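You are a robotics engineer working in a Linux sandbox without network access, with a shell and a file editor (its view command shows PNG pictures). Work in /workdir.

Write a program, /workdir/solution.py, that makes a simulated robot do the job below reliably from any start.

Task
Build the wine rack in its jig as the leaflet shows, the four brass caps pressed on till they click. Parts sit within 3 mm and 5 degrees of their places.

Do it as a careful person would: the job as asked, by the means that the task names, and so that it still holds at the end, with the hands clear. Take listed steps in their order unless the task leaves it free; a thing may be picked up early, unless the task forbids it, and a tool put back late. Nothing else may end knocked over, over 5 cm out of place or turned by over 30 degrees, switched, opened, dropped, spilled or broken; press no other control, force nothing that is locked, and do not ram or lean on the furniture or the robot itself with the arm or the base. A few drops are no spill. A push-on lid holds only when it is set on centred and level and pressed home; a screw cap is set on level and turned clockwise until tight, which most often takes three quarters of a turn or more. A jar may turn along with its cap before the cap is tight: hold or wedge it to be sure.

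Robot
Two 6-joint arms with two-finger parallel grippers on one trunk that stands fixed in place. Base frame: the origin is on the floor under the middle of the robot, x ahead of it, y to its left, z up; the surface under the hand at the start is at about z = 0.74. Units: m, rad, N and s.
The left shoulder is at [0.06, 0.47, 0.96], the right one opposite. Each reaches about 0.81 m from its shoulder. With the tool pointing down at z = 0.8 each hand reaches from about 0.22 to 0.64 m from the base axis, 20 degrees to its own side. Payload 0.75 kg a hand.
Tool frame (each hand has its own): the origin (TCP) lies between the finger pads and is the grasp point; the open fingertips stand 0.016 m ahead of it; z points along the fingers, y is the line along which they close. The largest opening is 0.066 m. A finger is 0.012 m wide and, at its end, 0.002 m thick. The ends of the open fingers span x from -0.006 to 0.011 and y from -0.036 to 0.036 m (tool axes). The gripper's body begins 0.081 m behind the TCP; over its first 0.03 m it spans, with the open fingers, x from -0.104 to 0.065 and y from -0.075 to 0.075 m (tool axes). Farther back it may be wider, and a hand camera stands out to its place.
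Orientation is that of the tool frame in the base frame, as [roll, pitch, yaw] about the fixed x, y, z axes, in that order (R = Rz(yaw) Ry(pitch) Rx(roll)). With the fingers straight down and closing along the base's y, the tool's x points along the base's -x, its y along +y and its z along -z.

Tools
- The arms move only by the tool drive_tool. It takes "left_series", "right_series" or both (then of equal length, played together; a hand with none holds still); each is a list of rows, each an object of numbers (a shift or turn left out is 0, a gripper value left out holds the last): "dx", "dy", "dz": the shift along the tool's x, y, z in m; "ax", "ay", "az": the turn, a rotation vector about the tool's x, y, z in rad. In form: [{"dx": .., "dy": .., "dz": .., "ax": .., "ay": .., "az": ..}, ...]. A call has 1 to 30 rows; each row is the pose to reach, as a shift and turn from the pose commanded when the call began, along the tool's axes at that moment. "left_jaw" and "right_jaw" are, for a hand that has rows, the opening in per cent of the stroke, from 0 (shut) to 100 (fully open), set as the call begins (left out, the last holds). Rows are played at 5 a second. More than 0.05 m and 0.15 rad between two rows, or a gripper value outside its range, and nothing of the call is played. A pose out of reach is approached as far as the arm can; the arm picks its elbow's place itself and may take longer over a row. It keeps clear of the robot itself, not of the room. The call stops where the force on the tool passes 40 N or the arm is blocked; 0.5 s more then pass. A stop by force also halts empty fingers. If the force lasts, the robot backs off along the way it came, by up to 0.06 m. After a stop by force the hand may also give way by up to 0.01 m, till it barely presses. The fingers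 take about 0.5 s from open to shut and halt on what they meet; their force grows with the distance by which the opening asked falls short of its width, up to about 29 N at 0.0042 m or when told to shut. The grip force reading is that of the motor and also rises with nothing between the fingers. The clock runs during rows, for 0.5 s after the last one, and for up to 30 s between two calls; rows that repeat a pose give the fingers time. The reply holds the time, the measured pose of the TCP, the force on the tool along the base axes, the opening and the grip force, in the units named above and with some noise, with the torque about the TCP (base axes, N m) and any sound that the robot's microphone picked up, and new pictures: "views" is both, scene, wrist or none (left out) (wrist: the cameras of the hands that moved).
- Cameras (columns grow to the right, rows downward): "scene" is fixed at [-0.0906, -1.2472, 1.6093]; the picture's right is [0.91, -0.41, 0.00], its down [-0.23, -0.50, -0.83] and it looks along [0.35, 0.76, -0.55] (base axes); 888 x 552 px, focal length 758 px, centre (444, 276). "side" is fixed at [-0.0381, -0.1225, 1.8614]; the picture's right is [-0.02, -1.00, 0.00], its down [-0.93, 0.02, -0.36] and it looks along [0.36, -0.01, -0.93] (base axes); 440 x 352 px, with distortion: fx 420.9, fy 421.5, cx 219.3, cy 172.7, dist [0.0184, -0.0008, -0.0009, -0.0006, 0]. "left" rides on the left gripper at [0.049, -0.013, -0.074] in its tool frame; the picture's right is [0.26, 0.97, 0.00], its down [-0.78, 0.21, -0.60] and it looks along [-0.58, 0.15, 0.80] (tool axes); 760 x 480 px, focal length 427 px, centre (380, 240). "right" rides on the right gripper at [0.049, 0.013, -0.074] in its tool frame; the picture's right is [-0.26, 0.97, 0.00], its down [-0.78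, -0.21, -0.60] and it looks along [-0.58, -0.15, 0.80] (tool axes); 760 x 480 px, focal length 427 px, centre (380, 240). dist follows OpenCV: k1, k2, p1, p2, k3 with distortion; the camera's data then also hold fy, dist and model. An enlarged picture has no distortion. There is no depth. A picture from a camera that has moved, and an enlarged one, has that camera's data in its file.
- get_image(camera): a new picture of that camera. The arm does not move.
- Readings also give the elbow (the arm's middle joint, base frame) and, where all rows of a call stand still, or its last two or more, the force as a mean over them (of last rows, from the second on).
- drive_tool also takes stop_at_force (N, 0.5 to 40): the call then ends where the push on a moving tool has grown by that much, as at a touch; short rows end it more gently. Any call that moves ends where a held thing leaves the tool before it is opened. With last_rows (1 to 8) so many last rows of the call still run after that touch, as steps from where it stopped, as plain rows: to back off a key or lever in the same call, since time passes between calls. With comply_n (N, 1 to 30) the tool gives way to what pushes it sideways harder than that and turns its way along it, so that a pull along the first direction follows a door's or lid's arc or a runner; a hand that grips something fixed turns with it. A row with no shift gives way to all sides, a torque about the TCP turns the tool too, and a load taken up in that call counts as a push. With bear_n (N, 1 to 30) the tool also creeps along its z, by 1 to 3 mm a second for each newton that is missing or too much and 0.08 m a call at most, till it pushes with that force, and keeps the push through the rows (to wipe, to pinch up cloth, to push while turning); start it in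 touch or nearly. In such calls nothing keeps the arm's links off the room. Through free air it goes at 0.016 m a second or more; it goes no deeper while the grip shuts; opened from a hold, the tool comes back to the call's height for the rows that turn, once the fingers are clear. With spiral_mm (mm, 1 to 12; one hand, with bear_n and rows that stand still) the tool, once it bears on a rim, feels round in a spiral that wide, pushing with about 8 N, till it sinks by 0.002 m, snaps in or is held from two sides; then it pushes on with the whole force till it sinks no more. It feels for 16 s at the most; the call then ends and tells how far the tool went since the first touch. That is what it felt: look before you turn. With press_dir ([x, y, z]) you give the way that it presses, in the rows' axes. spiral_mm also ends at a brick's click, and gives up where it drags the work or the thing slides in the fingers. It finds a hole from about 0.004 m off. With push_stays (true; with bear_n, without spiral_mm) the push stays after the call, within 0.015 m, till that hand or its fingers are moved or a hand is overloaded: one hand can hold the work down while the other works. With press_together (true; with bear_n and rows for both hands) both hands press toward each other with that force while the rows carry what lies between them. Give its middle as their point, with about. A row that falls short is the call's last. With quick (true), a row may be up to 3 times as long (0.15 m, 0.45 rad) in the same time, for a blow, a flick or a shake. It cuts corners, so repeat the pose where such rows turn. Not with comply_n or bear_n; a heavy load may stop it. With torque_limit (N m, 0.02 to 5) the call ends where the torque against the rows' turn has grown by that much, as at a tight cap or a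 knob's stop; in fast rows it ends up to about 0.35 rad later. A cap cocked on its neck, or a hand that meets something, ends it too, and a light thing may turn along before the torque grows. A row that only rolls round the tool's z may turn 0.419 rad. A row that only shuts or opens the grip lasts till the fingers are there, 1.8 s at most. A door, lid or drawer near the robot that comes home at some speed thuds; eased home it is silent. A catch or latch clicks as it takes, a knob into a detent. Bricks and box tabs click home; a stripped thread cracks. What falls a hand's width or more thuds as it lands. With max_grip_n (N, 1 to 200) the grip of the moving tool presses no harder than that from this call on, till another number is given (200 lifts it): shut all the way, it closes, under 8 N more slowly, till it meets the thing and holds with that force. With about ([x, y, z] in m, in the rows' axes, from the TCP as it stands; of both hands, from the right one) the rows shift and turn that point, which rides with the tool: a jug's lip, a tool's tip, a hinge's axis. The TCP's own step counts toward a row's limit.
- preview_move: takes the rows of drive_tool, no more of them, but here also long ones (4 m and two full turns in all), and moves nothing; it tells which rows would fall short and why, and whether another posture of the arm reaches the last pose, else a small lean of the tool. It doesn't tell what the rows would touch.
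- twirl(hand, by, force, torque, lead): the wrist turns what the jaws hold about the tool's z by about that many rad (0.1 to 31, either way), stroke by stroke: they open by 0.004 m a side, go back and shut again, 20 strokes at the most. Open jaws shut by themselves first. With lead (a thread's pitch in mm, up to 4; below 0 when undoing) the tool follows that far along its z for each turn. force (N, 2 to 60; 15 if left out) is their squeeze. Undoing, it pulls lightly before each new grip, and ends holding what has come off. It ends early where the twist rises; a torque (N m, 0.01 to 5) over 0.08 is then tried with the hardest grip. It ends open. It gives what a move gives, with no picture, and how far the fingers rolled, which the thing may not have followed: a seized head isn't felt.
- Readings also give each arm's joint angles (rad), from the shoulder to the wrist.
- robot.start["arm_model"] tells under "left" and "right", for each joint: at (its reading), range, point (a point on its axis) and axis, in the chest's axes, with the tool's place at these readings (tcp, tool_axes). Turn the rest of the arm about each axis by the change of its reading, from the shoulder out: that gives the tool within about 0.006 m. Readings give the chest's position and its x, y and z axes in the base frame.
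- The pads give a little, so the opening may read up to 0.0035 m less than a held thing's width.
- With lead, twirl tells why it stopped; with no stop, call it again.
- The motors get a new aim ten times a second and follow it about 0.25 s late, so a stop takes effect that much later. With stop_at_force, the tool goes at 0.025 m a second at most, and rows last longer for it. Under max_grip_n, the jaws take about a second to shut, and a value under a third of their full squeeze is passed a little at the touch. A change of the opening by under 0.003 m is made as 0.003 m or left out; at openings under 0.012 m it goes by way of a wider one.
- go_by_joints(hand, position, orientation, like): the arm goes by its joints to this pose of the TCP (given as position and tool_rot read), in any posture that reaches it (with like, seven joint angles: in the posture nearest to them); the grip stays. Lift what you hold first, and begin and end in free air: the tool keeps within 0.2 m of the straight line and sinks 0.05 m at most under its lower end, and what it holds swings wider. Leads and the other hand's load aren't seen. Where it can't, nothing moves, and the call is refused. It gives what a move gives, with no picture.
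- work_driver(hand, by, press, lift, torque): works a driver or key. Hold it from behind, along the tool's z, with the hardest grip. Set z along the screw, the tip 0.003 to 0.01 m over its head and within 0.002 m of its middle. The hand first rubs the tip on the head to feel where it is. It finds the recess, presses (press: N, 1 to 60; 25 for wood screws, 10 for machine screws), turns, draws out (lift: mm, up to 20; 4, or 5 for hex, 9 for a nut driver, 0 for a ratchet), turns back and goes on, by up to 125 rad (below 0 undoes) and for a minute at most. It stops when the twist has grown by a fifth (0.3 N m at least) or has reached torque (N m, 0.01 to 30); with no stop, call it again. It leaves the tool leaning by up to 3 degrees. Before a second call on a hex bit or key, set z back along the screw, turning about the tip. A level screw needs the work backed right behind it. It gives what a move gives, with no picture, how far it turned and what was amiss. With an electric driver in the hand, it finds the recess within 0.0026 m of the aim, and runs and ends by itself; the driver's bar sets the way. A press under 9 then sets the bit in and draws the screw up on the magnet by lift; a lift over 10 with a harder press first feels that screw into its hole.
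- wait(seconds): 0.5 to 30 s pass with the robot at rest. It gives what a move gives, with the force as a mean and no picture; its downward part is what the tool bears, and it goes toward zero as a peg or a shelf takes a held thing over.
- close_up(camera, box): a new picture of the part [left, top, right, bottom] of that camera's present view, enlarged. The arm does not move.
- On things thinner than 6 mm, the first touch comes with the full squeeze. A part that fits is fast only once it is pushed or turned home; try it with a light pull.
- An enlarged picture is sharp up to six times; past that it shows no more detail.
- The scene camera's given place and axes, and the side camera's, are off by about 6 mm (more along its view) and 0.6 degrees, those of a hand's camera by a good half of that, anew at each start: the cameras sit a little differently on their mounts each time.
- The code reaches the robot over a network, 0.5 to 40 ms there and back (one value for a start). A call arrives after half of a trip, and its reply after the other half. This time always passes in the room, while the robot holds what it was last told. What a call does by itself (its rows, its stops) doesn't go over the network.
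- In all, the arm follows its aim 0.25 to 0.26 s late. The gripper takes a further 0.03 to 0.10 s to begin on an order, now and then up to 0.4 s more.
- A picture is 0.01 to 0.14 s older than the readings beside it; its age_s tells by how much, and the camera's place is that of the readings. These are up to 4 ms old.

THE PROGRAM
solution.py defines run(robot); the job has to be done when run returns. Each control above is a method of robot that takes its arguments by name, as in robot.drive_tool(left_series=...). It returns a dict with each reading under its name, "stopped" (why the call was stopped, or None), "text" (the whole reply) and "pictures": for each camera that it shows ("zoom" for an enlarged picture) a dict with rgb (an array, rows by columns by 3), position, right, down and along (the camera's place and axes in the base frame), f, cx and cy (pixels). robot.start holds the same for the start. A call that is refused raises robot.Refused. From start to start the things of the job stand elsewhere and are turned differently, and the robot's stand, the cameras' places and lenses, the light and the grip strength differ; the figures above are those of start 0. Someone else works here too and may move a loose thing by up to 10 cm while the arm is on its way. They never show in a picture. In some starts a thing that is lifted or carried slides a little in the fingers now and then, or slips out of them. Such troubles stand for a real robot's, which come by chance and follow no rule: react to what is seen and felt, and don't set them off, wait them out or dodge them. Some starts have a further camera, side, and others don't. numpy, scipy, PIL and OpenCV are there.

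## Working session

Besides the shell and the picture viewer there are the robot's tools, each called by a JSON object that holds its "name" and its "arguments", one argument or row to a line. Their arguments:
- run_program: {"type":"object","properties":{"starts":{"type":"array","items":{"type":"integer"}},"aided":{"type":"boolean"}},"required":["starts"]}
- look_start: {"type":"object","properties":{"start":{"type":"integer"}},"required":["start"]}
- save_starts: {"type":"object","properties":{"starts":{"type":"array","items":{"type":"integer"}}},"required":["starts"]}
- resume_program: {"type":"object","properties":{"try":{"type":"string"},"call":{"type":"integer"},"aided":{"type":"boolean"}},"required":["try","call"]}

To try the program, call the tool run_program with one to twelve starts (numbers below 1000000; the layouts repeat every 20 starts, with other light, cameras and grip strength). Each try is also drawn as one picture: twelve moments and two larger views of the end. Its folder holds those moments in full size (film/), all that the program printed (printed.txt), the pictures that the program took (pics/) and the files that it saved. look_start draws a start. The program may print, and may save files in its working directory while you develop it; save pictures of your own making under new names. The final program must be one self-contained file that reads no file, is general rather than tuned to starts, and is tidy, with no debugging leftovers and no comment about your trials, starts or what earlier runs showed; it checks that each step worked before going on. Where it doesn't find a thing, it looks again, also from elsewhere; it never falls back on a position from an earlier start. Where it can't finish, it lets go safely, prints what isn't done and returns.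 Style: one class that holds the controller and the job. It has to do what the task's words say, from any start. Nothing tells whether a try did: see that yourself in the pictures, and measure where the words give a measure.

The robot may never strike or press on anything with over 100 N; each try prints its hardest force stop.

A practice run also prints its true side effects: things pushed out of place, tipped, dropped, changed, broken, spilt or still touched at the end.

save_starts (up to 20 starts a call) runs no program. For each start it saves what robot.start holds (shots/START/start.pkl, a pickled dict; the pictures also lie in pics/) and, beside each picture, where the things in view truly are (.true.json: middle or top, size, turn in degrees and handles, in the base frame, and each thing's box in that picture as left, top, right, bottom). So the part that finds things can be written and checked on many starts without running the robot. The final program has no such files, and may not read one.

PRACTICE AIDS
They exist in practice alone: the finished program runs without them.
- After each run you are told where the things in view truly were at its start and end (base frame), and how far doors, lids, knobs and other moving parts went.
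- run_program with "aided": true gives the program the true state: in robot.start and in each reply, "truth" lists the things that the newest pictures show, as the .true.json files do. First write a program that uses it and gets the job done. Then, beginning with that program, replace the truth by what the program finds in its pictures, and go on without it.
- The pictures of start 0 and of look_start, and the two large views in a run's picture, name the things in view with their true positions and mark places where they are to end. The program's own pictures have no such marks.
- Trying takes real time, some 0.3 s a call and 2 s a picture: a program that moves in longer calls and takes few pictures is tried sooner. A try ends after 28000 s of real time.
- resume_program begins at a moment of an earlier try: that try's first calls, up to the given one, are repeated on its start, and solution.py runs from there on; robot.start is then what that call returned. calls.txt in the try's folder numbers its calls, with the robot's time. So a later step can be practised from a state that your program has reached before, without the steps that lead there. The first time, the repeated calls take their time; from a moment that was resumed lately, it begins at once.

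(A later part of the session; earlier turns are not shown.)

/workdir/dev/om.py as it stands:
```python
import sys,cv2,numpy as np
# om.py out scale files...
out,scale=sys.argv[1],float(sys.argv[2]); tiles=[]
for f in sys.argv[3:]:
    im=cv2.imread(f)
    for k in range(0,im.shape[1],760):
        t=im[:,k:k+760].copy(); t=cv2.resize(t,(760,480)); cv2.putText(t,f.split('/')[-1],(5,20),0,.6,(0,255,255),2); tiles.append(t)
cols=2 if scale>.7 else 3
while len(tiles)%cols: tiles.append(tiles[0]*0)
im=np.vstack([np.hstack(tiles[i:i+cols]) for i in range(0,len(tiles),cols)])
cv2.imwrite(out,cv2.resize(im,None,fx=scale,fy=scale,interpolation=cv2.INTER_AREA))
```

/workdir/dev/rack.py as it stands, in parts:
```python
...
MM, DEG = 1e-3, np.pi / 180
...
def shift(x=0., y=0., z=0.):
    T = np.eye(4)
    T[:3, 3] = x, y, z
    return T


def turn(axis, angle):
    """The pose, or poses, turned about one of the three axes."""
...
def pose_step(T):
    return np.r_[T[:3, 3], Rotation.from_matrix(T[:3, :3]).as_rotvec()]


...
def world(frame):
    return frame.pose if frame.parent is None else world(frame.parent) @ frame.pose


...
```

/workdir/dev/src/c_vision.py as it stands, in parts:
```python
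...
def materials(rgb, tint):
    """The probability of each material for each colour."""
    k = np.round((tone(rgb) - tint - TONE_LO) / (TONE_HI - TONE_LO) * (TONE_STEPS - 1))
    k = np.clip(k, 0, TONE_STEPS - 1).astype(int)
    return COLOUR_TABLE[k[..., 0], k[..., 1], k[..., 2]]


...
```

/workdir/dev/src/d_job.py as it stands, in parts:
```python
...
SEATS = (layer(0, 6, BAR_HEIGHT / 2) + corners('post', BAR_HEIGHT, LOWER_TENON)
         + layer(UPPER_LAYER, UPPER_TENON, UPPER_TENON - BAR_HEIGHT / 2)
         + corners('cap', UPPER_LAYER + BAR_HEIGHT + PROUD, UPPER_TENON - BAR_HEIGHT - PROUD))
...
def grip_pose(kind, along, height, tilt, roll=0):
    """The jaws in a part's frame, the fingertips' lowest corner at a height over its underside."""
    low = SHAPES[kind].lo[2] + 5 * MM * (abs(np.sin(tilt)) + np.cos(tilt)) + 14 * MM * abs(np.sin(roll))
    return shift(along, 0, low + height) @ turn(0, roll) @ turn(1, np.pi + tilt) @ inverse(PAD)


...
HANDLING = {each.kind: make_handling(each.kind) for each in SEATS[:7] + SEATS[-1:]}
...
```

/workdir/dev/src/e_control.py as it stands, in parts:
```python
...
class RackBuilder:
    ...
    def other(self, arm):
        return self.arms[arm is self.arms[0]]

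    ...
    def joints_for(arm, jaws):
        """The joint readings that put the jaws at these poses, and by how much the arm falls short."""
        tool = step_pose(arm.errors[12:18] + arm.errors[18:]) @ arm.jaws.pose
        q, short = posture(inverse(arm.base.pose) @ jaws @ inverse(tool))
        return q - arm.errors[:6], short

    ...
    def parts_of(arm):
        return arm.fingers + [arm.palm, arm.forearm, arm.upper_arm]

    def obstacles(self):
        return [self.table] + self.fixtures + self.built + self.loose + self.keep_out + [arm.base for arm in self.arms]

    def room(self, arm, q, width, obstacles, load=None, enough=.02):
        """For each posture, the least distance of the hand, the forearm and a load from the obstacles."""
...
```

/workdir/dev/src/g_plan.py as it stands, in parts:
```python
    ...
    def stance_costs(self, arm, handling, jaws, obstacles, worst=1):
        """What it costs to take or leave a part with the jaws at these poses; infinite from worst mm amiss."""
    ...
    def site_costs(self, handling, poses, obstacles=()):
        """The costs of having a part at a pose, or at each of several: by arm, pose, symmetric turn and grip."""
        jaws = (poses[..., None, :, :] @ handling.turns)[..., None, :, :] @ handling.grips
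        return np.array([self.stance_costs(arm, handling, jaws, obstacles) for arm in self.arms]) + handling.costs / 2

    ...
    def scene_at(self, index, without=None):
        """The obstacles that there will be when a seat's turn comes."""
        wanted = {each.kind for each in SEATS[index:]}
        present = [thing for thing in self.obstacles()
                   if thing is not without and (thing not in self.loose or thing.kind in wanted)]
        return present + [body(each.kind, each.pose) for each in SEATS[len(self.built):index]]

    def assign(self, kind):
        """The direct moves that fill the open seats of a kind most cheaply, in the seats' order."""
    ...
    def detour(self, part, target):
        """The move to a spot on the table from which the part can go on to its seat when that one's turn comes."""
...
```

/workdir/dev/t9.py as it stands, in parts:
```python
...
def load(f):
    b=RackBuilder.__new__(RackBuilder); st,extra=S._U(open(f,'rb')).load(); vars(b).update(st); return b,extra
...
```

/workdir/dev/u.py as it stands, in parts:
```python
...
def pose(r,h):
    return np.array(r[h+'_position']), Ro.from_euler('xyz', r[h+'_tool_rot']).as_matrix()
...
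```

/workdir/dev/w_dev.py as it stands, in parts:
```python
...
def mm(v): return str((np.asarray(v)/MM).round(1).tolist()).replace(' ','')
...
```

```bash
cd /workdir/runs; for s in 19 36; do echo == $s; tail -42 020_start$s/dbg.txt | cut -c1-190 | grep -v '^ *File\|^  *\^\|^ *~'; done
```

```text
== 19
412 731  lower True [[0.1,-0.1,-1.1],[0.6,-0.2,-1.1]]
416 736   obs True l 0.3mm 0.14d r 0.1mm 0.06d part [-0.7,-0.3,-0.3] [0.2, -0.3, 0.0]  [sup 0.67 part 215,288/323 fill 0.72] 1.3s
416 736  release True [0.2,0.2,0.8]
416 736 PLAN 10 rail right cost 0.3 tilt 36 roll 0 at [-20.0,0.0,1.0] from [-80.9,-324.7,0.3] to [104.0,0.0,132.0] 1.2s
420 746   obs True r 0.6mm 0.06d part [-0.4,-0.1,0.3] [0.0, 0.0, 0.1]  [sup 0.75 part 168,218/229 fill 0.96] 0.2s
421 748   settle True 1 [[-1.7,-0.2,0.9],[-1.7,-0.2,0.9]]
425 753   settle True 4 [[1.6,0.7,0.4],[1.6,0.7,0.4]]
428 756   obs True r 0.0mm 0.03d part [0.1,-0.2,-0.2] [-0.5, -0.5, 0.1]  [sup 0.73 part 105,128/140 fill 0.80] 0.2s
428 756  take True width 19.2
433 767  watcher True [-9.2,250.9,141.9] 0.2s
435 767   obs True r 0.2mm 0.06d l 0.1mm 0.16d part [-0.1,0.0,-0.3] [-0.1, 0.2, -0.1]  [sup 0.66 part 204,295/309 fill 0.44] 0.7s
437 771   settle True 2 [[1.0,0.6,1.8],[1.0,0.6,2.2]]
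439 771   obs True r 0.2mm 0.06d l 0.5mm 0.14d part [0.0,0.0,-0.0] [-0.1, 0.0, -0.1]  [sup 0.65 part 189,275/300 fill 0.53] 0.7s
439 771   dip [[1.1,0.4,-4.1],[1.4,0.4,-3.9]]
440 774   dip [[-1.3,-0.6,6.4],[-1.1,-0.6,6.6]]
442 774   obs True r 0.3mm 0.06d l 0.2mm 0.03d part [0.0,0.0,-0.1] [-0.0, -0.0, -0.0]  [sup 0.66 part 192,271/298 fill 0.56] 1.6s
442 774  enter True [[-1.4,-0.6,6.5],[-0.8,-0.6,7.0]]
445 778   obs True r 0.1mm 0.05d l 0.1mm 0.04d part [0.1,-0.0,-0.0] [0.0, -0.6, -0.1]  [sup 0.65 part 178,250/268 fill 0.58] 1.4s
445 778  lower True [[-1.4,-1.0,-1.8],[-0.1,-1.0,-0.5]]
449 783   obs True r 0.3mm 0.06d l 0.0mm 0.08d part [-0.4,1.9,-0.5] [0.2, -0.4, 0.2]  [sup 0.64 part 225,325/370 fill 0.58] 1.3s
449 783  release True [1.0,0.9,0.6]
449 783 PLAN 11 rail left cost 0.1 tilt 24 roll 0 at [-20.0,0.0,0.6] from [-147.9,291.0,0.9] to [-104.0,0.0,132.0] 0.6s
455 801   obs True l 0.2mm 0.06d part [0.5,0.2,0.2] [0.0, 0.0, -0.1]  [sup 0.53 part 86,107/222 fill 0.93] 0.2s
456 803   settle True 1 [[-0.0,0.3,0.9],[-0.0,0.3,0.9]]
460 808   settle True 4 [[0.3,-0.3,0.2],[0.3,-0.3,0.2]]
463 811   obs False l 0.0mm 0.00d part [0.0,0.0,0.0] [0.0, 0.0, 0.0]  [sup 0.51 part 61,77/184 fill 0.61] [sup 0.52 part 68,86/194 fill 0.60] [sup 0.54 part 76,100/197 fill 0.59] [sup 0.52 p
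463 811  take False width 19.2
466 815   obs False l 0.0mm 0.00d part [0.0,0.0,0.0] [0.0, 0.0, 0.0]  [sup 0.43 part 60,72/186 fill 0.58] [sup 0.46 part 76,90/199 fill 0.60] [sup 0.46 part 74,100/198 fill 0.59] [sup 0.47 p
471 828   obs False l 0.0mm 0.00d part [0.0,0.0,0.0] [0.0, 0.0, 0.0]  [sup 0.56 part 62,77/179 fill 0.78] [sup 0.55 part 68,84/197 fill 0.78] [sup 0.56 part 65,79/183 fill 0.77] [sup 0.57 pa
474 832   obs False l 0.0mm 0.00d part [0.0,0.0,0.0] [0.0, 0.0, 0.0]  [sup 0.55 part 59,69/178 fill 0.85] [sup 0.55 part 61,72/179 fill 0.85] [sup 0.56 part 71,95/197 fill 0.84] [sup 0.55 pa
474 832 Traceback (most recent call last):
    try: self.build() if RESUME else self.run()
    self.build()
    raise RuntimeError('a step failed')
RuntimeError: a step failed

474 832 END built 11 cpu 161
== 36
309 513   obs True l 0.1mm 0.04d r 0.1mm 0.02d part [-0.0,0.0,-0.1] [0.1, -0.2, 0.1]  [sup 0.62 part 217,286/356 fill 0.78] 1.3s
309 513  lower True [[-0.4,0.5,-0.7],[-0.2,0.5,-0.7]]
313 518   obs True l 0.1mm 0.09d r 0.2mm 0.04d part [-0.3,-0.1,-0.2] [0.0, 0.1, 0.1]  [sup 0.64 part 187,253/306 fill 0.66] 1.4s
313 518  release True [0.9,-1.4,0.5]
313 518 PLAN 7 post left cost 0.2 tilt 36 roll 0 at [0.0,-0.0,50.0] from [182.9,125.1,13.3] to [-104.0,104.0,18.0] 3.9s
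316 528   obs True l 0.3mm 0.13d part [-0.2,-0.3,0.1] [-0.2, 0.1, 0.1]  [sup 0.61 part 42,74/87 fill 0.67] 0.3s
317 530   settle True 1 [[-0.4,-0.1,0.9],[-0.4,-0.1,0.9]]
319 533   settle True 2 [[-0.2,0.2,1.0],[-0.2,0.2,1.0]]
322 536   obs False l 0.0mm 0.00d part [0.0,0.0,0.0] [0.0, 0.0, 0.0]  [sup 0.45 part 47,66/175 fill 0.38] [sup 0.51 part 59,90/161 fill 0.46] [sup 0.52 part 61,91/162 fill 0.46] [sup 0.42 pa
322 536  take False width 18.6
329 558  watcher True [-91.9,-234.8,141.6] 0.2s
331 558   obs True l 0.6mm 0.09d r 0.0mm 0.09d part [-0.2,0.5,-0.9] [1.1, 0.7, 1.1]  [sup 0.53 part 80,104/245 fill 0.61] [sup 0.62 part 138,196/242 fill 0.60] 0.8s
333 562   settle True 2 [[-1.3,-0.2,0.8],[-0.8,-0.7,0.8]]
335 562   obs True l 0.3mm 0.03d r 0.1mm 0.09d part [-0.0,-0.1,-0.1] [0.1, -0.1, 0.1]  [sup 0.62 part 154,216/266 fill 0.63] 0.4s
335 562   dip [[-1.2,-0.4,-4.9],[-0.9,-0.5,-4.9]]
336 564   dip [[0.7,0.1,7.9],[0.2,0.3,7.9]]
338 564   obs True l 0.2mm 0.06d r 0.2mm 0.05d part [0.0,-0.0,0.0] [0.0, 0.0, 0.1]  [sup 0.64 part 149,208/259 fill 0.60] 0.8s
338 564  enter True [[0.4,0.0,8.0],[0.1,0.3,8.0]]
341 566   obs True l 0.2mm 0.04d r 0.0mm 0.05d part [-0.0,-0.0,0.0] [-0.0, 0.0, 0.0]  [sup 0.63 part 148,209/260 fill 0.63] 0.8s
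341 566  lower True [[0.3,-0.5,0.2],[0.1,-0.3,0.2]]
345 571   obs True l 0.0mm 0.17d r 0.2mm 0.03d part [0.5,0.0,0.1] [0.0, -0.0, -0.1]  [sup 0.64 part 150,194/232 fill 0.65] 0.8s
345 571  release True [-0.6,0.2,-0.1]
345 571 PLAN 7 post left cost 0.4 tilt 42 roll 0 at [0.0,0.0,50.1] from [183.2,74.2,14.0] to [-104.0,104.0,18.0] 3.3s
348 583   obs True l 0.3mm 0.10d part [0.3,-0.7,0.0] [-0.1, 0.0, 0.2]  [sup 0.65 part 46,68/75 fill 0.75] 0.3s
349 586   settle True 1 [[0.8,-0.7,1.8],[0.8,-0.7,1.8]]
350 587   settle True 1 [[0.5,-0.5,0.6],[0.5,-0.5,0.6]]
353 590   obs True l 0.4mm 0.08d part [0.1,0.7,0.2] [0.6, 0.1, 0.9]  [sup 0.55 part 73,109/155 fill 0.49] 0.3s
353 590  take True width 18.6
353 590   travel failed left [-0.09  0.25 -0.43  1.16 -0.84  3.36]
353 590   travel failed left [-0.02  0.06 -0.09 -0.16 -0.11  0.33]
353 590 Traceback (most recent call last):
    try: self.build() if RESUME else self.run()
    self.build()
    raise RuntimeError('a step failed')
RuntimeError: a step failed

353 590 END built 7 cpu 154
```

```bash
cd /workdir/runs; for s in 31 33; do echo == $s; grep -E 'PLAN|False|LOSE|survey|STOP|HEARD|failed' 020_start$s/dbg.txt | tail -32 | cut -c1-200; done; cd /workdir/dev; python om.py m1.png 0.7 ../runs/020_start19/o0455.jpg ../runs/020_start19/o0463.jpg ../runs/020_start19/o0474.jpg ../runs/020_start36/o0322.jpg
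```

```text
== 31
56 99 PLAN 0 cap right cost 1.7 tilt 36 roll 0 at [-0.0,0.0,9.0] from [152.8,-15.7,-8.0] to [104.0,-172.0,-8.0] 3.2s
76 135 PLAN 0 rail right cost 0.4 tilt 30 roll 0 at [36.0,0.0,0.8] from [-157.5,-252.3,0.9] to [104.0,0.0,9.0] 5.8s
105 186 PLAN 1 rail left cost 0.1 tilt 24 roll 0 at [-20.0,0.0,0.6] from [-95.0,291.4,0.7] to [-104.0,0.0,9.0] 5.2s
132 232 PLAN 2 cross left cost 0.1 tilt 24 roll 0 at [20.0,0.0,0.6] from [27.6,299.2,0.6] to [0.0,104.0,9.0] 5.9s
157 284  enter False [[-0.2,-0.4,7.9],[-0.3,0.4,0.9]]
170 296 PLAN 3 cross right cost 0.0 tilt 6 roll 0 at [-20.0,0.0,-0.5] from [11.3,-266.9,0.5] to [0.0,-104.0,9.0] 5.4s
192 332  enter False [[0.0,0.9,1.8],[0.1,0.2,7.6]]
205 343 PLAN 4 middle right cost 0.0 tilt 6 roll 0 at [-20.0,0.0,-0.5] from [75.4,-329.8,-0.1] to [0.0,0.0,9.0] 4.7s
239 406 PLAN 5 key right cost 0.1 tilt 12 roll 0 at [-20.0,0.0,-0.1] from [152.1,-321.3,0.1] to [0.0,0.0,9.0] 5.1s
273 466 PLAN 6 post right cost 1.5 tilt 60 roll 0 at [0.0,0.0,93.8] from [182.0,74.6,13.6] to [-104.0,-104.0,18.0] 14.1s
310 557 PLAN 7 post left cost 0.4 tilt 42 roll 0 at [0.0,0.0,50.1] from [182.8,175.2,13.1] to [-104.0,104.0,18.0] 6.5s
343 615 PLAN 8 post right cost 0.7 tilt 48 roll 0 at [0.0,0.0,80.1] from [182.8,25.3,13.5] to [104.0,-104.0,18.0] 5.2s
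374 666 PLAN 9 post left cost 0.9 tilt 54 roll 0 at [0.0,0.0,94.0] from [182.7,124.9,13.7] to [104.0,104.0,18.0] 3.5s
409 737 PLAN 10 rail right cost 0.2 tilt 36 roll 0 at [-20.0,0.0,1.0] from [-83.3,-433.8,0.7] to [104.0,0.0,132.0] 3.8s
441 790 PLAN 11 rail left cost 0.1 tilt 24 roll 0 at [-20.0,0.0,0.6] from [-170.0,269.5,0.5] to [-104.0,0.0,132.0] 3.5s
471 843 PLAN 12 cross left cost 0.1 tilt 24 roll 0 at [20.0,0.0,0.6] from [-27.7,289.8,0.8] to [0.0,104.0,132.0] 4.4s
502 900 PLAN 13 cross right cost 0.0 tilt 6 roll 0 at [-20.0,0.0,-0.5] from [-31.6,-309.9,-0.1] to [0.0,-104.0,132.0] 3.5s
535 962 PLAN 14 middle left cost 1.9 tilt -42 roll 0 at [68.0,-0.0,1.1] from [86.9,326.1,0.2] to [0.0,0.0,132.0] 3.7s
567 1025 PLAN 15 key left cost 0.6 tilt 36 roll 0 at [36.0,0.0,1.0] from [133.8,286.1,-0.2] to [0.0,0.0,132.0] 4.6s
598 1076 PLAN 16 cap right cost 0.0 tilt 12 roll 0 at [0.0,0.0,7.9] from [105.2,-172.1,-8.3] to [-104.0,-104.0,143.0] 2.5s
632 1128    HEARD snap
633 1130 PLAN 17 cap right cost 0.2 tilt 30 roll 0 at [0.0,0.0,8.8] from [196.8,-201.9,-8.4] to [-104.0,104.0,143.0] 1.5s
669 1188    HEARD snap
670 1190 PLAN 18 cap right cost 0.4 tilt 36 roll 0 at [0.0,0.0,9.0] from [181.4,-130.4,-8.6] to [104.0,-104.0,143.0] 0.7s
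706 1244    HEARD snap
707 1247 PLAN none
707 1247 PLAN none
707 1247 PLAN none
707 1247 PLAN none
707 1247 PLAN none
    raise RuntimeError('a step failed')
RuntimeError: a step failed
== 33
521 810  enter False [[-2.2,1.7,-2.5],[-2.3,1.7,-1.2]]
527 816  enter False [[-2.0,-0.1,-3.1],[0.4,-0.1,-0.7]]
531 820  enter False [[-2.4,1.9,-2.7],[-1.7,1.9,-1.1]]
536 825  enter False [[0.1,1.0,-2.8],[-0.0,1.0,-1.1]]
540 828  enter False [[-3.5,1.2,-2.7],[-2.4,1.2,-1.0]]
591 898 survey ['key']
591 898 PLAN 5 key left cost 0.5 tilt 30 roll 0 at [52.0,0.0,0.8] from [-13.3,308.5,1.0] to [0.0,0.0,9.0] 0.6s
616 943  enter False [[-1.5,0.8,-12.0],[-0.2,0.8,-7.6]]
624 955  enter False [[-0.6,-0.6,-13.6],[0.7,-0.5,-8.9]]
632 967  enter False [[-1.3,0.1,-13.3],[0.7,0.2,-9.0]]
640 978  enter False [[-0.1,0.3,-13.4],[0.9,0.3,-9.1]]
648 990  enter False [[0.3,0.4,-14.2],[0.8,0.5,-9.2]]
656 1001  enter False [[0.4,0.2,-13.9],[1.4,0.3,-8.8]]
664 1012  enter False [[-2.0,1.0,-15.5],[0.5,1.1,-9.2]]
672 1024  enter False [[0.2,1.3,-13.4],[1.1,1.4,-9.0]]
682 1038  enter False [[-2.2,0.7,-2.5],[-2.6,0.8,-0.3]]
686 1042  enter False [[0.0,1.4,-1.8],[-0.0,1.4,-0.3]]
690 1045  enter False [[-1.1,0.9,-1.7],[-1.1,0.9,-0.1]]
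694 1049  enter False [[-3.7,0.2,-2.1],[-1.9,0.3,-0.3]]
698 1052  enter False [[-4.2,2.3,-1.8],[-2.7,2.3,-0.1]]
743 1119 survey ['key']
743 1119 PLAN 5 key left cost 0.5 tilt 30 roll 0 at [52.0,0.0,0.8] from [-13.1,285.2,0.9] to [0.0,0.0,9.0] 0.6s
769 1166  enter False [[-1.6,1.8,-12.6],[-0.7,1.8,-7.0]]
777 1178  enter False [[0.6,-1.2,-10.3],[1.5,-1.2,-6.9]]
785 1189  enter False [[2.1,-0.6,-10.4],[2.4,-0.6,-6.6]]
793 1200  enter False [[1.0,-1.5,-11.5],[0.8,-1.4,-6.7]]
801 1211  enter False [[-1.9,0.7,-11.0],[-1.1,0.7,-6.8]]
809 1222  enter False [[-0.7,-0.1,-10.9],[0.3,-0.0,-6.6]]
817 1232  enter False [[0.3,-0.3,-10.6],[1.1,-0.3,-6.8]]
825 1243  enter False [[0.1,1.0,-11.7],[0.7,1.0,-7.1]]
    raise RuntimeError('a step failed')
RuntimeError: a step failed
```

View /workdir/dev/m1.png

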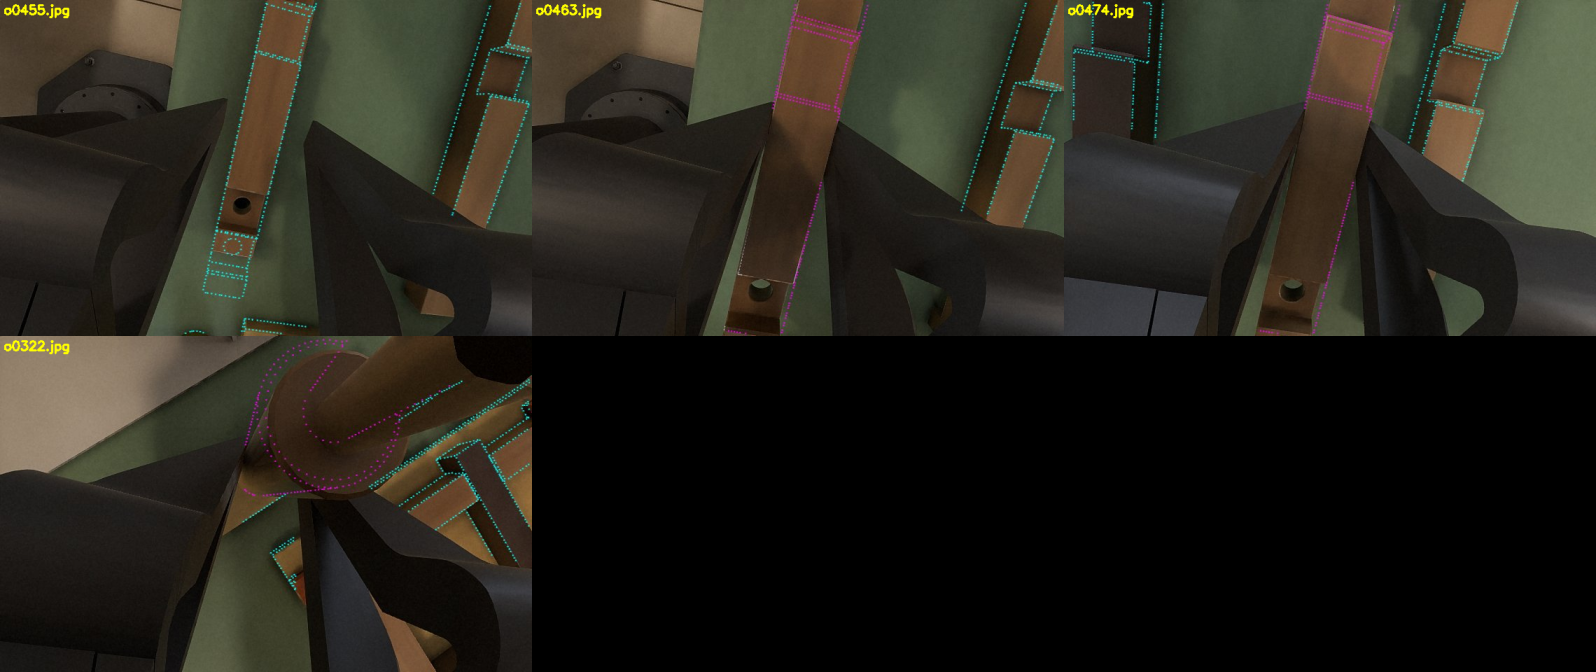

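```bash
cd /workdir/runs; grep -E 'PLAN|False|LOSE|survey|STOP|HEARD|failed' 020_start33/dbg.txt | head -24 | cut -c1-260; for s in 18 21 24 25 26 32 35 37; do echo == $s; grep -E 'False|LOSE|survey|STOP|failed' 020_start$s/dbg.txt | cut -c1-120 | head -14; done; cat ../dev/t9.py | head -30
```

```text
22 31   obs False l 0.0mm 0.00d  0.0s
40 56   obs False r 0.0mm 0.00d  0.0s
43 60 survey []
43 60 PLAN 0 cap right cost 1.8 tilt 36 roll 0 at [0.0,0.0,9.0] from [146.8,-32.3,-8.0] to [104.0,-172.0,-8.0] 3.7s
62 110  enter False [[-1.6,-0.9,-2.4],[-1.6,-0.9,-2.4]]
69 118 PLAN 0 cap right cost 2.4 tilt -36 roll 0 at [0.0,0.0,9.0] from [210.0,-42.2,-8.0] to [56.0,-172.0,-8.0] 3.8s
91 154 PLAN 0 cap right cost 1.5 tilt 24 roll 0 at [0.0,0.0,8.6] from [151.2,-125.4,-8.3] to [-136.0,164.0,-8.0] 5.8s
112 193 PLAN 0 rail right cost 0.3 tilt 30 roll 0 at [20.0,0.0,0.8] from [-119.4,-289.5,1.0] to [104.0,0.0,9.0] 5.3s
143 244 PLAN 1 rail left cost 0.1 tilt 18 roll 0 at [-20.0,0.0,0.3] from [-69.3,314.8,0.8] to [-104.0,0.0,9.0] 2.4s
168 285  enter False [[-0.1,1.3,4.1],[-0.2,1.3,1.2]]
174 290  enter False [[-0.3,1.3,4.4],[0.4,1.3,1.1]]
184 298 PLAN 2 cross left cost 0.1 tilt 24 roll 0 at [20.0,0.0,0.6] from [-17.1,289.6,0.6] to [0.0,104.0,9.0] 3.5s
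219 355 PLAN 3 cross right cost 0.0 tilt 6 roll 0 at [-20.0,0.0,-0.5] from [18.5,-290.5,0.4] to [0.0,-104.0,9.0] 2.6s
253 414 PLAN 4 middle right cost 0.0 tilt 6 roll 0 at [20.0,0.0,-0.5] from [75.5,-338.6,0.4] to [0.0,0.0,9.0] 1.5s
290 477 PLAN 5 key right cost 0.1 tilt 12 roll 0 at [-20.0,0.0,-0.1] from [132.9,-319.3,0.3] to [0.0,0.0,9.0] 1.9s
322 528  release False [1.1,1.0,1.9]
322 528 PLAN 5 key right cost 0.1 tilt 6 roll 0 at [-36.0,0.0,-0.5] from [1.1,1.0,10.9] to [0.0,0.0,9.0] 2.2s
325 534  LOSE key [1.1,1.6,11.4]
325 534  take False width 30.0
338 555 survey ['key']
376 622 survey ['key']
376 622 PLAN 5 key left cost 0.5 tilt 30 roll 0 at [52.0,0.0,0.8] from [119.6,276.3,0.6] to [0.0,0.0,9.0] 0.6s
403 671  enter False [[-0.7,-0.4,-10.9],[0.3,-0.4,-7.1]]
411 682  enter False [[-1.3,0.8,-11.3],[-0.1,0.8,-7.9]]
== 18
22 30   obs False l 0.0mm 0.00d  0.0s
40 56   obs False r 0.0mm 0.00d  0.0s
43 59 survey ['rail']
98 157 survey []
139 244   settle False 2 [[1.2,1.5,6.4],[1.1,1.4,5.4]]
206 339  enter False [[-0.3,0.1,0.4],[-0.1,0.3,8.3]]
279 448  enter False [[0.4,-0.2,0.7],[0.4,0.0,6.4]]
472 788   obs False r 0.0mm 0.00d part [0.0,0.0,-0.0] [-0.0, -0.0, -0.0]  1.0s
472 788  LOSE rail [-149.2,-345.3,0.7]
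472 788  take False width 29.6
485 814 survey []
== 21
22 30   obs False l 0.0mm 0.00d  0.0s
40 56   obs False r 0.0mm 0.00d  0.1s
43 60 survey []
206 346   obs False r 0.0mm 0.00d part [-0.0,0.0,0.0] [-0.0, 0.0, -0.0]  [sup 0.45 part 4,8/154 fill 0.00] [sup 0.46 par
206 346  LOSE middle [94.6,-276.9,0.4]
206 346  take False width 29.9
218 367 survey ['middle']
256 432 survey ['middle']
273 464  enter False [[-0.7,0.9,2.7],[0.3,1.0,-2.2]]
277 468  enter False [[-1.3,1.6,1.7],[-0.2,1.6,-2.0]]
281 471  enter False [[-1.8,1.5,1.4],[-1.3,1.6,-1.8]]
286 476  enter False [[0.4,0.5,1.3],[0.6,0.5,-2.0]]
329 536 survey ['middle']
395 641 survey ['middle']
== 24
22 31   obs False l 0.0mm 0.00d  0.0s
40 56   obs False r 0.0mm 0.00d  0.0s
43 60 survey []
== 25
22 30   obs False l 0.0mm 0.00d  0.0s
40 57   obs False r 0.0mm 0.00d  0.1s
43 60 survey []
74 145   obs False l 0.0mm 0.00d part [0.0,-0.0,0.0] [-0.0, -0.0, -0.0]  [sup 0.44 part 21,57/226 fill 0.00] [sup 0.43 p
74 145  LOSE rail [-104.1,270.7,1.1]
74 145  take False width 30.0
87 171 survey ['middle']
120 228 survey []
594 1085  enter False [[-0.4,-0.1,7.1],[-0.3,-0.9,-0.4]]
600 1091  enter False [[-0.5,1.4,-0.3],[-0.3,-0.1,8.4]]
== 26
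22 30   obs False l 0.0mm 0.00d  0.0s
40 56   obs False r 0.0mm 0.00d  0.1s
43 60 survey []
141 244  enter False [[0.0,-0.2,8.3],[0.2,0.6,-0.4]]
== 32
22 31   obs False l 0.0mm 0.00d  0.0s
40 57   obs False r 0.0mm 0.00d  0.0s
43 61 survey []
170 298  enter False [[0.4,-0.3,6.3],[0.4,-0.1,1.2]]
177 304  enter False [[-0.0,0.0,7.2],[0.1,-0.1,0.4]]
556 939   travel failed left [-0.    0.04 -0.09 -0.01  0.04  0.03]
== 35
22 30   obs False l 0.0mm 0.00d  0.0s
40 56   obs False r 0.0mm 0.00d  0.0s
43 60 survey []
539 904   travel failed right [ 0.28  0.05 -0.09 -0.7   0.03  1.02]
539 904   travel failed right [ 0.32  0.05 -0.17 -0.82  0.04  0.79]
539 904   travel failed right [ 0.41 -0.02 -0.27 -1.12  0.04 -0.3 ]
539 904   travel failed right [ 0.29 -0.12  0.17 -0.66 -0.1   2.01]
539 904  watcher False [-51.8,-87.9,131.3] 10.6s
548 927  enter False [[1.4,-0.6,-1.4],[1.4,-0.1,0.1]]
555 938  enter False [[-2.3,-0.4,-1.7],[-2.3,-0.8,1.8]]
559 941  enter False [[-1.5,-0.1,0.0],[-1.6,-0.1,5.7]]
566 953  enter False [[-0.5,-0.0,-1.2],[-0.5,-0.7,2.0]]
573 963  enter False [[1.0,0.9,-0.6],[1.0,0.8,0.9]]
580 974  enter False [[1.7,-0.5,-2.2],[1.6,-1.4,0.2]]
== 37
22 30   obs False l 0.0mm 0.00d  0.0s
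39 54   obs False r 0.0mm 0.00d  0.0s
42 57 survey ['rail']
97 164 survey []
219 369   obs False l 0.0mm 0.00d part [0.0,0.0,0.0] [-0.0, 0.0, 0.0]  1.0s
219 369  LOSE middle [95.3,271.7,0.5]
219 369  take False width 30.1
231 390 survey []
257 440  enter False [[-0.5,-0.5,7.8],[-0.6,-0.9,-0.3]]
295 504  enter False [[0.1,-0.3,0.2],[0.5,-0.2,7.4]]
import sys,pickle,time,os
sys.path.insert(0,'..')
from solution import *
import solution as S
np.set_printoptions(suppress=True,linewidth=200)
def load(f):
    b=RackBuilder.__new__(RackBuilder); st,extra=S._U(open(f,'rb')).load(); vars(b).update(st); return b,extra
def held_case(f):
    b,_=load(f); b.lost=[]; m=b.plan(); arm,part=m.arm,m.part
    arm.q=b.joints_for(arm,lifted(part.kind,part.pose@m.grip))[0]; arm.width=HANDLING[part.kind].width; b.pose_arm(arm)
    b.loose.remove(part); part.pose=inverse(m.grip); part.parent=arm.grip; arm.grip.pose=shift(); arm.held=part
    h=HANDLING[part.kind]; t=m.target
    st=t.pose@h.turns@m.grip; turned=h.turns[b.stance_costs(arm,h,st,b.obstacles(),8).argmin()]
    goal=b.joints_for(arm,shift(z=t.depth+.025)@t.pose@turned@m.grip)[0]
    return b,arm,goal
CASES=[('15',541),('15',593),('15',687),('5',637),('16',844),('17',549)]
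if __name__=='__main__':
  for s,n in CASES:
    b,arm,goal=held_case('../runs/019_start%s/state%d.pkl'%(s,n))
    T=world(arm.jaws); print(s,n,arm.name,mm(T[:3,3]),'z',T[:3,2].round(2),'x',T[:3,0].round(2))
    for name,d in(('up',lambda k:shift(z=k)@T),('back',lambda k:T@shift(z=-k))):
        q=b.joints_for(arm,np.array([d(k) for k in np.arange(0,.2,.025)]))[0]
        print('  ',name,mm(b.room(arm,q,arm.width,b.obstacles(),arm.held)))
    t=time.process_time(); p=b.route(arm,goal,arm.width); print('  route',None if p is None else len(p),round(time.process_time()-t,2))
```

```bash
cd /workdir/runs; awk '$1>=304 && $1<=326' 020_start33/dbg.txt | cut -c1-170; cd ../dev; python om.py m1.png 0.62 ../runs/020_start33/o0318.jpg ../runs/020_start33/o0322.jpg ../runs/020_start33/o0325.jpg
```

```text
304 509   obs True r 0.0mm 0.00d part [-1.4,-0.2,0.2] [0.2, 0.1, -0.4]  [sup 0.82 part 65,80/80 fill 0.66] 0.2s
304 509  take True width 19.0
306 514  watcher True [16.1,206.7,122.8] 0.2s
308 514   obs True r 0.1mm 0.07d l 0.5mm 0.06d part [-0.2,-0.0,-0.0] [0.1, 0.3, -0.0]  [sup 0.65 part 106,155/162 fill 0.68] 0.8s
309 516   settle True 1 [[-0.0,0.3,0.5],[0.4,0.3,0.9]]
311 516   obs True r 0.2mm 0.09d l 0.1mm 0.03d part [0.1,-0.1,0.6] [0.3, -0.2, -0.1]  [sup 0.63 part 92,127/147 fill 0.65] 0.6s
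311 516   dip [[-0.2,0.1,-5.2],[0.7,0.1,-3.8]]
312 519   dip [[-1.6,-0.5,1.7],[-0.5,-0.5,0.4]]
313 521   dip [[0.4,-0.3,3.1],[0.4,-0.3,3.6]]
315 521   obs True r 0.2mm 0.07d l 0.2mm 0.08d part [-0.1,-0.1,0.2] [0.2, -0.7, -0.0]  [sup 0.63 part 93,123/136 fill 0.66] 1.2s
315 521  enter True [[0.4,0.0,2.5],[0.3,0.1,5.7]]
318 524   obs True r 0.1mm 0.02d l 0.2mm 0.01d part [-0.3,-0.0,0.1] [0.2, 0.1, -0.1]  [sup 0.63 part 89,118/131 fill 0.63] 1.1s
318 524  lower True [[0.3,0.0,0.8],[-0.6,0.0,0.2]]
322 528   obs True r 0.2mm 0.09d l 0.1mm 0.03d part [0.9,-0.6,2.4] [0.4, -0.6, -0.1]  [sup 0.67 part 127,168/175 fill 0.71] 1.2s
322 528  release False [1.1,1.0,1.9]
322 528 PLAN 5 key right cost 0.1 tilt 6 roll 0 at [-36.0,0.0,-0.5] from [1.1,1.0,10.9] to [0.0,0.0,9.0] 2.2s
325 534   obs True r 0.3mm 0.10d part [0.7,0.1,0.4] [0.2, -0.0, 0.1]  [sup 0.69 part 80,102/106 fill 0.97] 0.3s
325 534  LOSE key [1.1,1.6,11.4]
325 534  take False width 30.0
```

View /workdir/dev/m1.png

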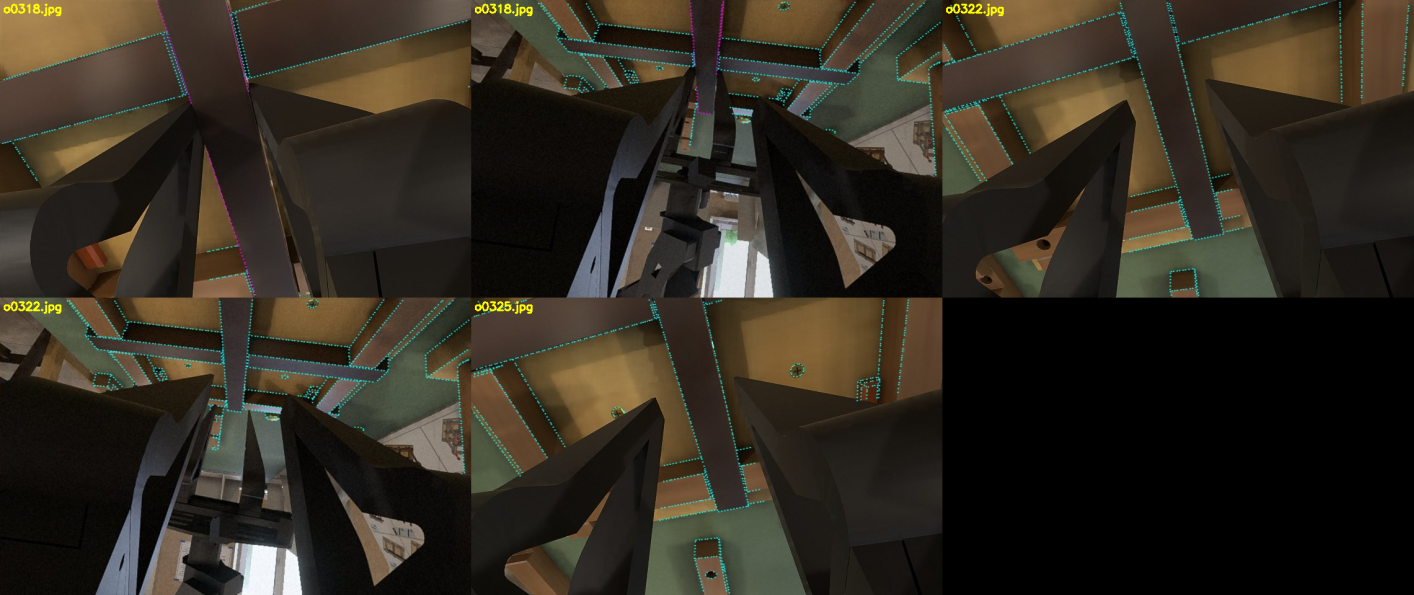

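```bash
cd /workdir/dev; cat > t10.py <<'E'
from t9 import *
def obs(run,n):
    b,(views,part,th)=load('../runs/%s/obs%d.pkl'%(run,n))
    for v in views: thaw(v)
    b.lost=getattr(b,'lost',[])
    return b,views,part,th
def thaw(v):
    v.rgb=cv2.imdecode(v.rgb,1).astype(np.float32); v.chance=materials(cv2.resize(v.rgb,None,fx=.5,fy=.5,interpolation=cv2.INTER_AREA),v.tint); return v
def raw(v,g=1): return np.clip(v.rgb[...,::-1]*g,0,255).astype(np.uint8)
E
python - <<'E'
from t10 import *
b,views,part,th=obs('020_start33',322)
a=raw(views[0],1.5)[0:420,250:620]; c=raw(views[1],1.8)[60:240,280:480]
c=cv2.resize(c,None,fx=4,fy=4,interpolation=cv2.INTER_CUBIC); a=cv2.resize(a,(int(370*720/420),720))
cv2.imwrite('m1.png',np.hstack([a,c]))
E
```

```text
(no output)
```

View /workdir/dev/m1.png

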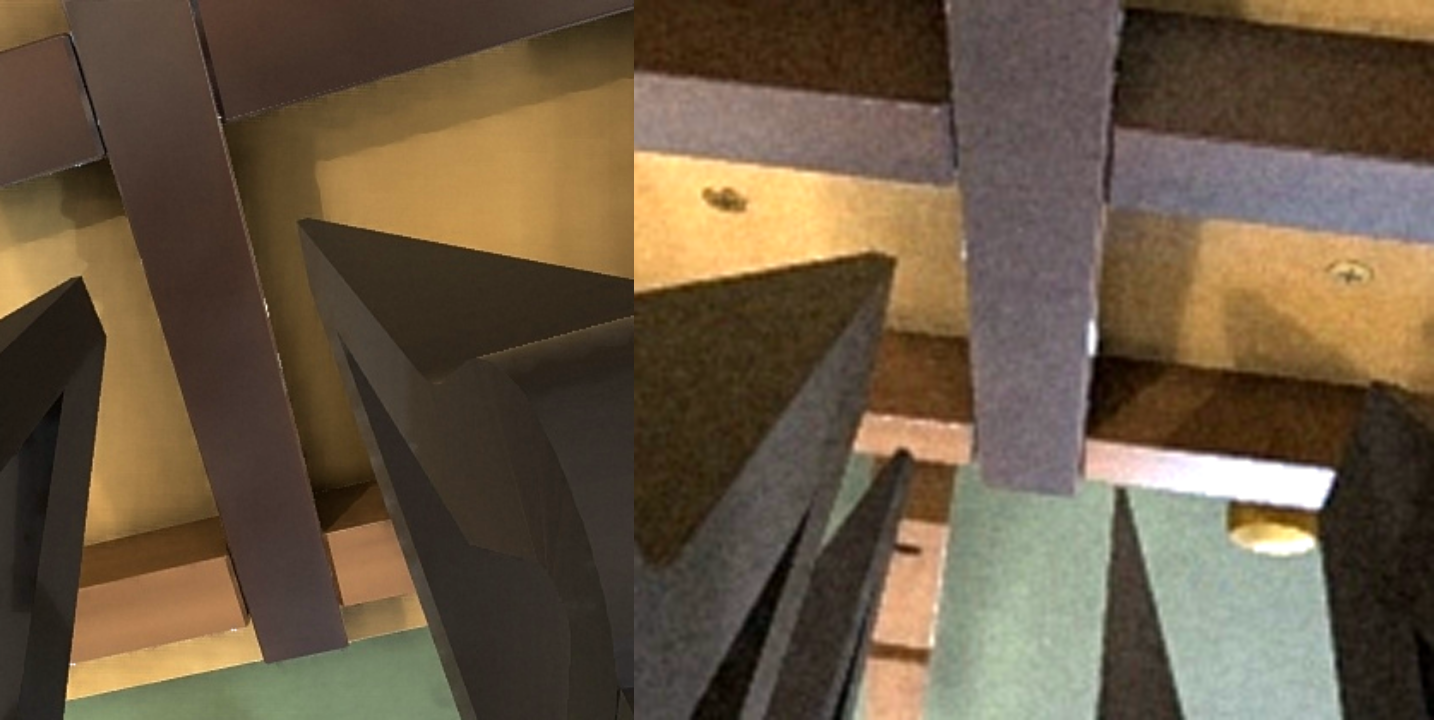

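```bash
cd /workdir/dev; python - <<'E'
from t10 import *
b,_=load('../runs/020_start31/state707.pkl')
print([(p.kind,mm(p.pose[:3,3])) for p in b.loose], b.handy)
p=b.loose[0]; h=HANDLING['cap']; t=SEATS[19]
tk=b.site_costs(h,p.pose,b.scene_at(19,p)); lv=b.site_costs(h,t.pose,b.scene_at(19))
print('take',tk.min(1).round(1)); print('leave',lv.min(1).round(1))
print('tilts',[round(np.degrees(np.arctan2(g[2,0],-g[2,2]))) for g in h.grips])
print(b.detour(p,t).cost)
for n in (43,56,598,633,670):
    try: b,_=load('../runs/020_start31/state%d.pkl'%n)
    except Exception as e: continue
    print(n,[(mm(p.pose[:2,3])) for p in b.loose if p.kind=='cap'],b.handy,[(round(m.cost,1),mm(m.part.pose[:2,3])) for m in b.assign('cap')])
print([mm(k.pose[:3,3]) for k in b.keep_out])
E
python - <<'E'
import sys; sys.path.insert(0,'/workdir/dev'); import os; os.chdir('/workdir/dev')
from t10 import *
b,(views,part,th)=load('../runs/020_start36/obs353.pkl'); arm=views[0].arm
print('post',mm(world(part)[:3,3]),(pose_step(world(part))[3:]/DEG).round(1))
T=world(arm.jaws)
for name,obst in (('all',b.obstacles()),('holder',[b.holder]),('loose',b.loose),('walls',b.keep_out),('rival',b.parts_of(b.other(arm)))):
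  for load_ in (None,part):
    q=b.joints_for(arm,np.array([shift(z=k)@T for k in np.arange(0,.2,.025)]))[0]
    print(name,load_ is not None,mm(b.room(arm,q,arm.width,obst,load_)))
E
```

```text
[('cap', '[227.0,-12.3,-8.3]')] {'key', 'cross', 'middle', 'rail'}
take [[inf inf inf inf inf inf inf inf inf inf inf inf inf inf inf inf inf]
 [inf inf inf inf inf inf inf inf inf inf inf inf inf inf inf inf inf]]
leave [[0.2 0.2 0.2 0.6 inf inf inf inf inf inf inf inf inf 0.5 0.2 0.1 0.1]
 [0.2 0.3 inf inf inf inf inf inf inf inf inf inf inf inf 0.9 0.8 inf]]
tilts [-48, -42, -36, -30, -24, -18, -12, -6, 0, 6, 12, 18, 24, 30, 36, 42, 48]
inf
43 ['[183.8,-83.9]', '[196.7,-201.7]', '[181.4,-130.4]', '[152.8,-16.1]'] set() [(np.float64(0.2), '[196.7,-201.7]'), (np.float64(inf), '[183.8,-83.9]'), (np.float64(0.3), '[181.4,-130.4]'), (np.float64(inf), '[152.8,-16.1]')]
56 ['[196.5,-201.4]', '[181.6,-130.2]', '[152.8,-15.7]', '[226.5,-12.2]'] set() [(np.float64(0.1), '[196.5,-201.4]'), (np.float64(0.3), '[181.6,-130.2]'), (np.float64(inf), '[152.8,-15.7]'), (np.float64(inf), '[226.5,-12.2]')]
598 ['[196.8,-202.1]', '[181.4,-131.0]', '[226.9,-12.4]', '[105.2,-172.1]'] {'key', 'cross', 'middle', 'rail'} [(np.float64(0.0), '[105.2,-172.1]'), (np.float64(0.2), '[196.8,-202.1]'), (np.float64(0.4), '[181.4,-131.0]'), (np.float64(inf), '[226.9,-12.4]')]
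633 ['[196.8,-201.9]', '[181.4,-131.0]', '[226.9,-12.4]'] {'key', 'cross', 'middle', 'rail'} [(np.float64(0.2), '[196.8,-201.9]'), (np.float64(0.3), '[181.4,-131.0]'), (np.float64(inf), '[226.9,-12.4]')]
670 ['[181.4,-130.4]', '[226.9,-12.4]'] {'key', 'cross', 'middle', 'rail'} [(np.float64(0.4), '[181.4,-130.4]'), (np.float64(inf), '[226.9,-12.4]')]
['[250.0,-700.0,-8.0]', '[165.0,-660.0,-8.0]', '[235.0,-500.0,-8.0]', '[230.0,-360.0,-8.0]', '[225.0,-200.0,-8.0]', '[250.0,-60.0,-8.0]']
post [182.1,75.4,47.1] [ -0.4  -0.  179.6]
all False [20.0,20.0,20.0,20.0,20.0,20.0,20.0,20.0]
all True [16.2,20.0,20.0,20.0,20.0,20.0,20.0,20.0]
holder False [20.0,20.0,20.0,20.0,20.0,20.0,20.0,20.0]
holder True [16.2,20.0,20.0,20.0,20.0,20.0,20.0,20.0]
loose False [20.0,20.0,20.0,20.0,20.0,20.0,20.0,20.0]
loose True [20.0,20.0,20.0,20.0,20.0,20.0,20.0,20.0]
walls False [20.0,20.0,20.0,20.0,20.0,20.0,20.0,20.0]
walls True [20.0,20.0,20.0,20.0,20.0,20.0,20.0,20.0]
rival False [-14.6,-15.7,-14.0,-6.5,-7.2,1.1,3.3,19.5]
rival True [-14.6,-15.7,-14.0,-6.5,-7.2,1.1,3.3,19.5]
```

```bash
cd /workdir/dev; ls ../runs/020_start31/state*; python - <<'E'
from t10 import *
def best(b,p,obst,label):
    h=HANDLING['cap']; arm=b.arms[1]; rng=np.random.default_rng(0)
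    lo = np.array([-np.pi, 0, 2 * MM, -70 * DEG, -25 * DEG]); hi = np.array([np.pi, 0, 8 * MM, 70 * DEG, 25 * DEG])
    tr=rng.uniform(lo,hi,(4000,5))
    for scale in (.06,.04,.02,.01,.005,0):
        g=turn(2,tr[:,0])@np.array([grip_pose('cap',*r[1:]) for r in tr])
        c=b.stance_costs(arm,h,p.pose@g,obst,30)
        k=np.argsort(c)[:30]; bt=tr[k[0]]; bg=g[k[0]]; bc=c[k[0]]
        tr=np.clip(np.tile(tr[k],(8,1))+scale*(hi-lo)*rng.normal(size=(240,5)),lo,hi)
    q,short=b.joints_for(arm,p.pose@bg)
    print(label,round(bc,1),'yaw %.0f h %.1f tilt %.0f roll %.0f'%(bt[0]/DEG,bt[2]/MM,bt[3]/DEG,bt[4]/DEG),'short',mm(short),[(o.kind,mm(b.room(arm,q[None],h.opening,[o]))) for o in obst if b.room(arm,q[None],h.opening,[o])<.006])
for n in (76,273,310,374,409):
    b,_=load('../runs/020_start31/state%d.pkl'%n)
    p=[c for c in b.loose if c.kind=='cap' and c.pose[0,3]>.22][0]
    obst=b.scene_at(len(b.built),p)
    best(b,p,obst,str(n))
    if n in(273,310): best(b,p,[o for o in obst if not(o.kind=='post' and abs(o.pose[1,3]-.025)<.01)],' no post25')
E
```

```text
../runs/020_start31/state105.pkl
../runs/020_start31/state132.pkl
../runs/020_start31/state170.pkl
../runs/020_start31/state205.pkl
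../runs/020_start31/state239.pkl
../runs/020_start31/state273.pkl
../runs/020_start31/state310.pkl
../runs/020_start31/state343.pkl
../runs/020_start31/state374.pkl
../runs/020_start31/state409.pkl
../runs/020_start31/state43.pkl
../runs/020_start31/state441.pkl
../runs/020_start31/state471.pkl
../runs/020_start31/state502.pkl
../runs/020_start31/state535.pkl
../runs/020_start31/state56.pkl
../runs/020_start31/state567.pkl
../runs/020_start31/state598.pkl
../runs/020_start31/state633.pkl
../runs/020_start31/state670.pkl
../runs/020_start31/state707.pkl
../runs/020_start31/state76.pkl
76 inf yaw 19 h 7.9 tilt -46 roll -22 short 6.9 [('holder', '[-3.3]'), ('post', '[5.6]'), ('post', '[-14.8]')]
273 inf yaw -178 h 5.4 tilt 52 roll 24 short 36.1 [('', '[-22.3]'), ('jig', '[-15.7]'), ('holder', '[-0.4]'), ('rail', '[-11.7]'), ('middle', '[-4.0]'), ('key', '[-0.4]'), ('post', '[-7.1]')]
 no post25 inf yaw -178 h 5.4 tilt 52 roll 24 short 36.1 [('', '[-22.3]'), ('jig', '[-15.7]'), ('holder', '[-0.4]'), ('rail', '[-11.7]'), ('middle', '[-4.0]'), ('key', '[-0.4]')]
310 inf yaw 19 h 7.9 tilt -46 roll -22 short 8.3 [('holder', '[-3.1]'), ('rail', '[-5.4]'), ('middle', '[4.1]'), ('post', '[-12.8]')]
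 no post25 inf yaw 19 h 7.9 tilt -46 roll -22 short 8.3 [('holder', '[-3.1]'), ('rail', '[-5.4]'), ('middle', '[4.1]')]
374 inf yaw -163 h 7.9 tilt 64 roll 16 short 0.0 [('', '[-49.1]'), ('jig', '[-16.0]'), ('holder', '[-8.2]'), ('rail', '[-14.3]'), ('cross', '[-1.0]'), ('middle', '[-13.6]'), ('post', '[-0.9]'), ('post', '[4.6]')]
409 inf yaw -163 h 7.9 tilt 64 roll 16 short 0.0 [('', '[-49.2]'), ('jig', '[-15.9]'), ('holder', '[-8.4]'), ('rail', '[-13.8]'), ('cross', '[-1.3]'), ('middle', '[-13.1]'), ('post', '[-1.0]'), ('post', '[4.8]')]
```

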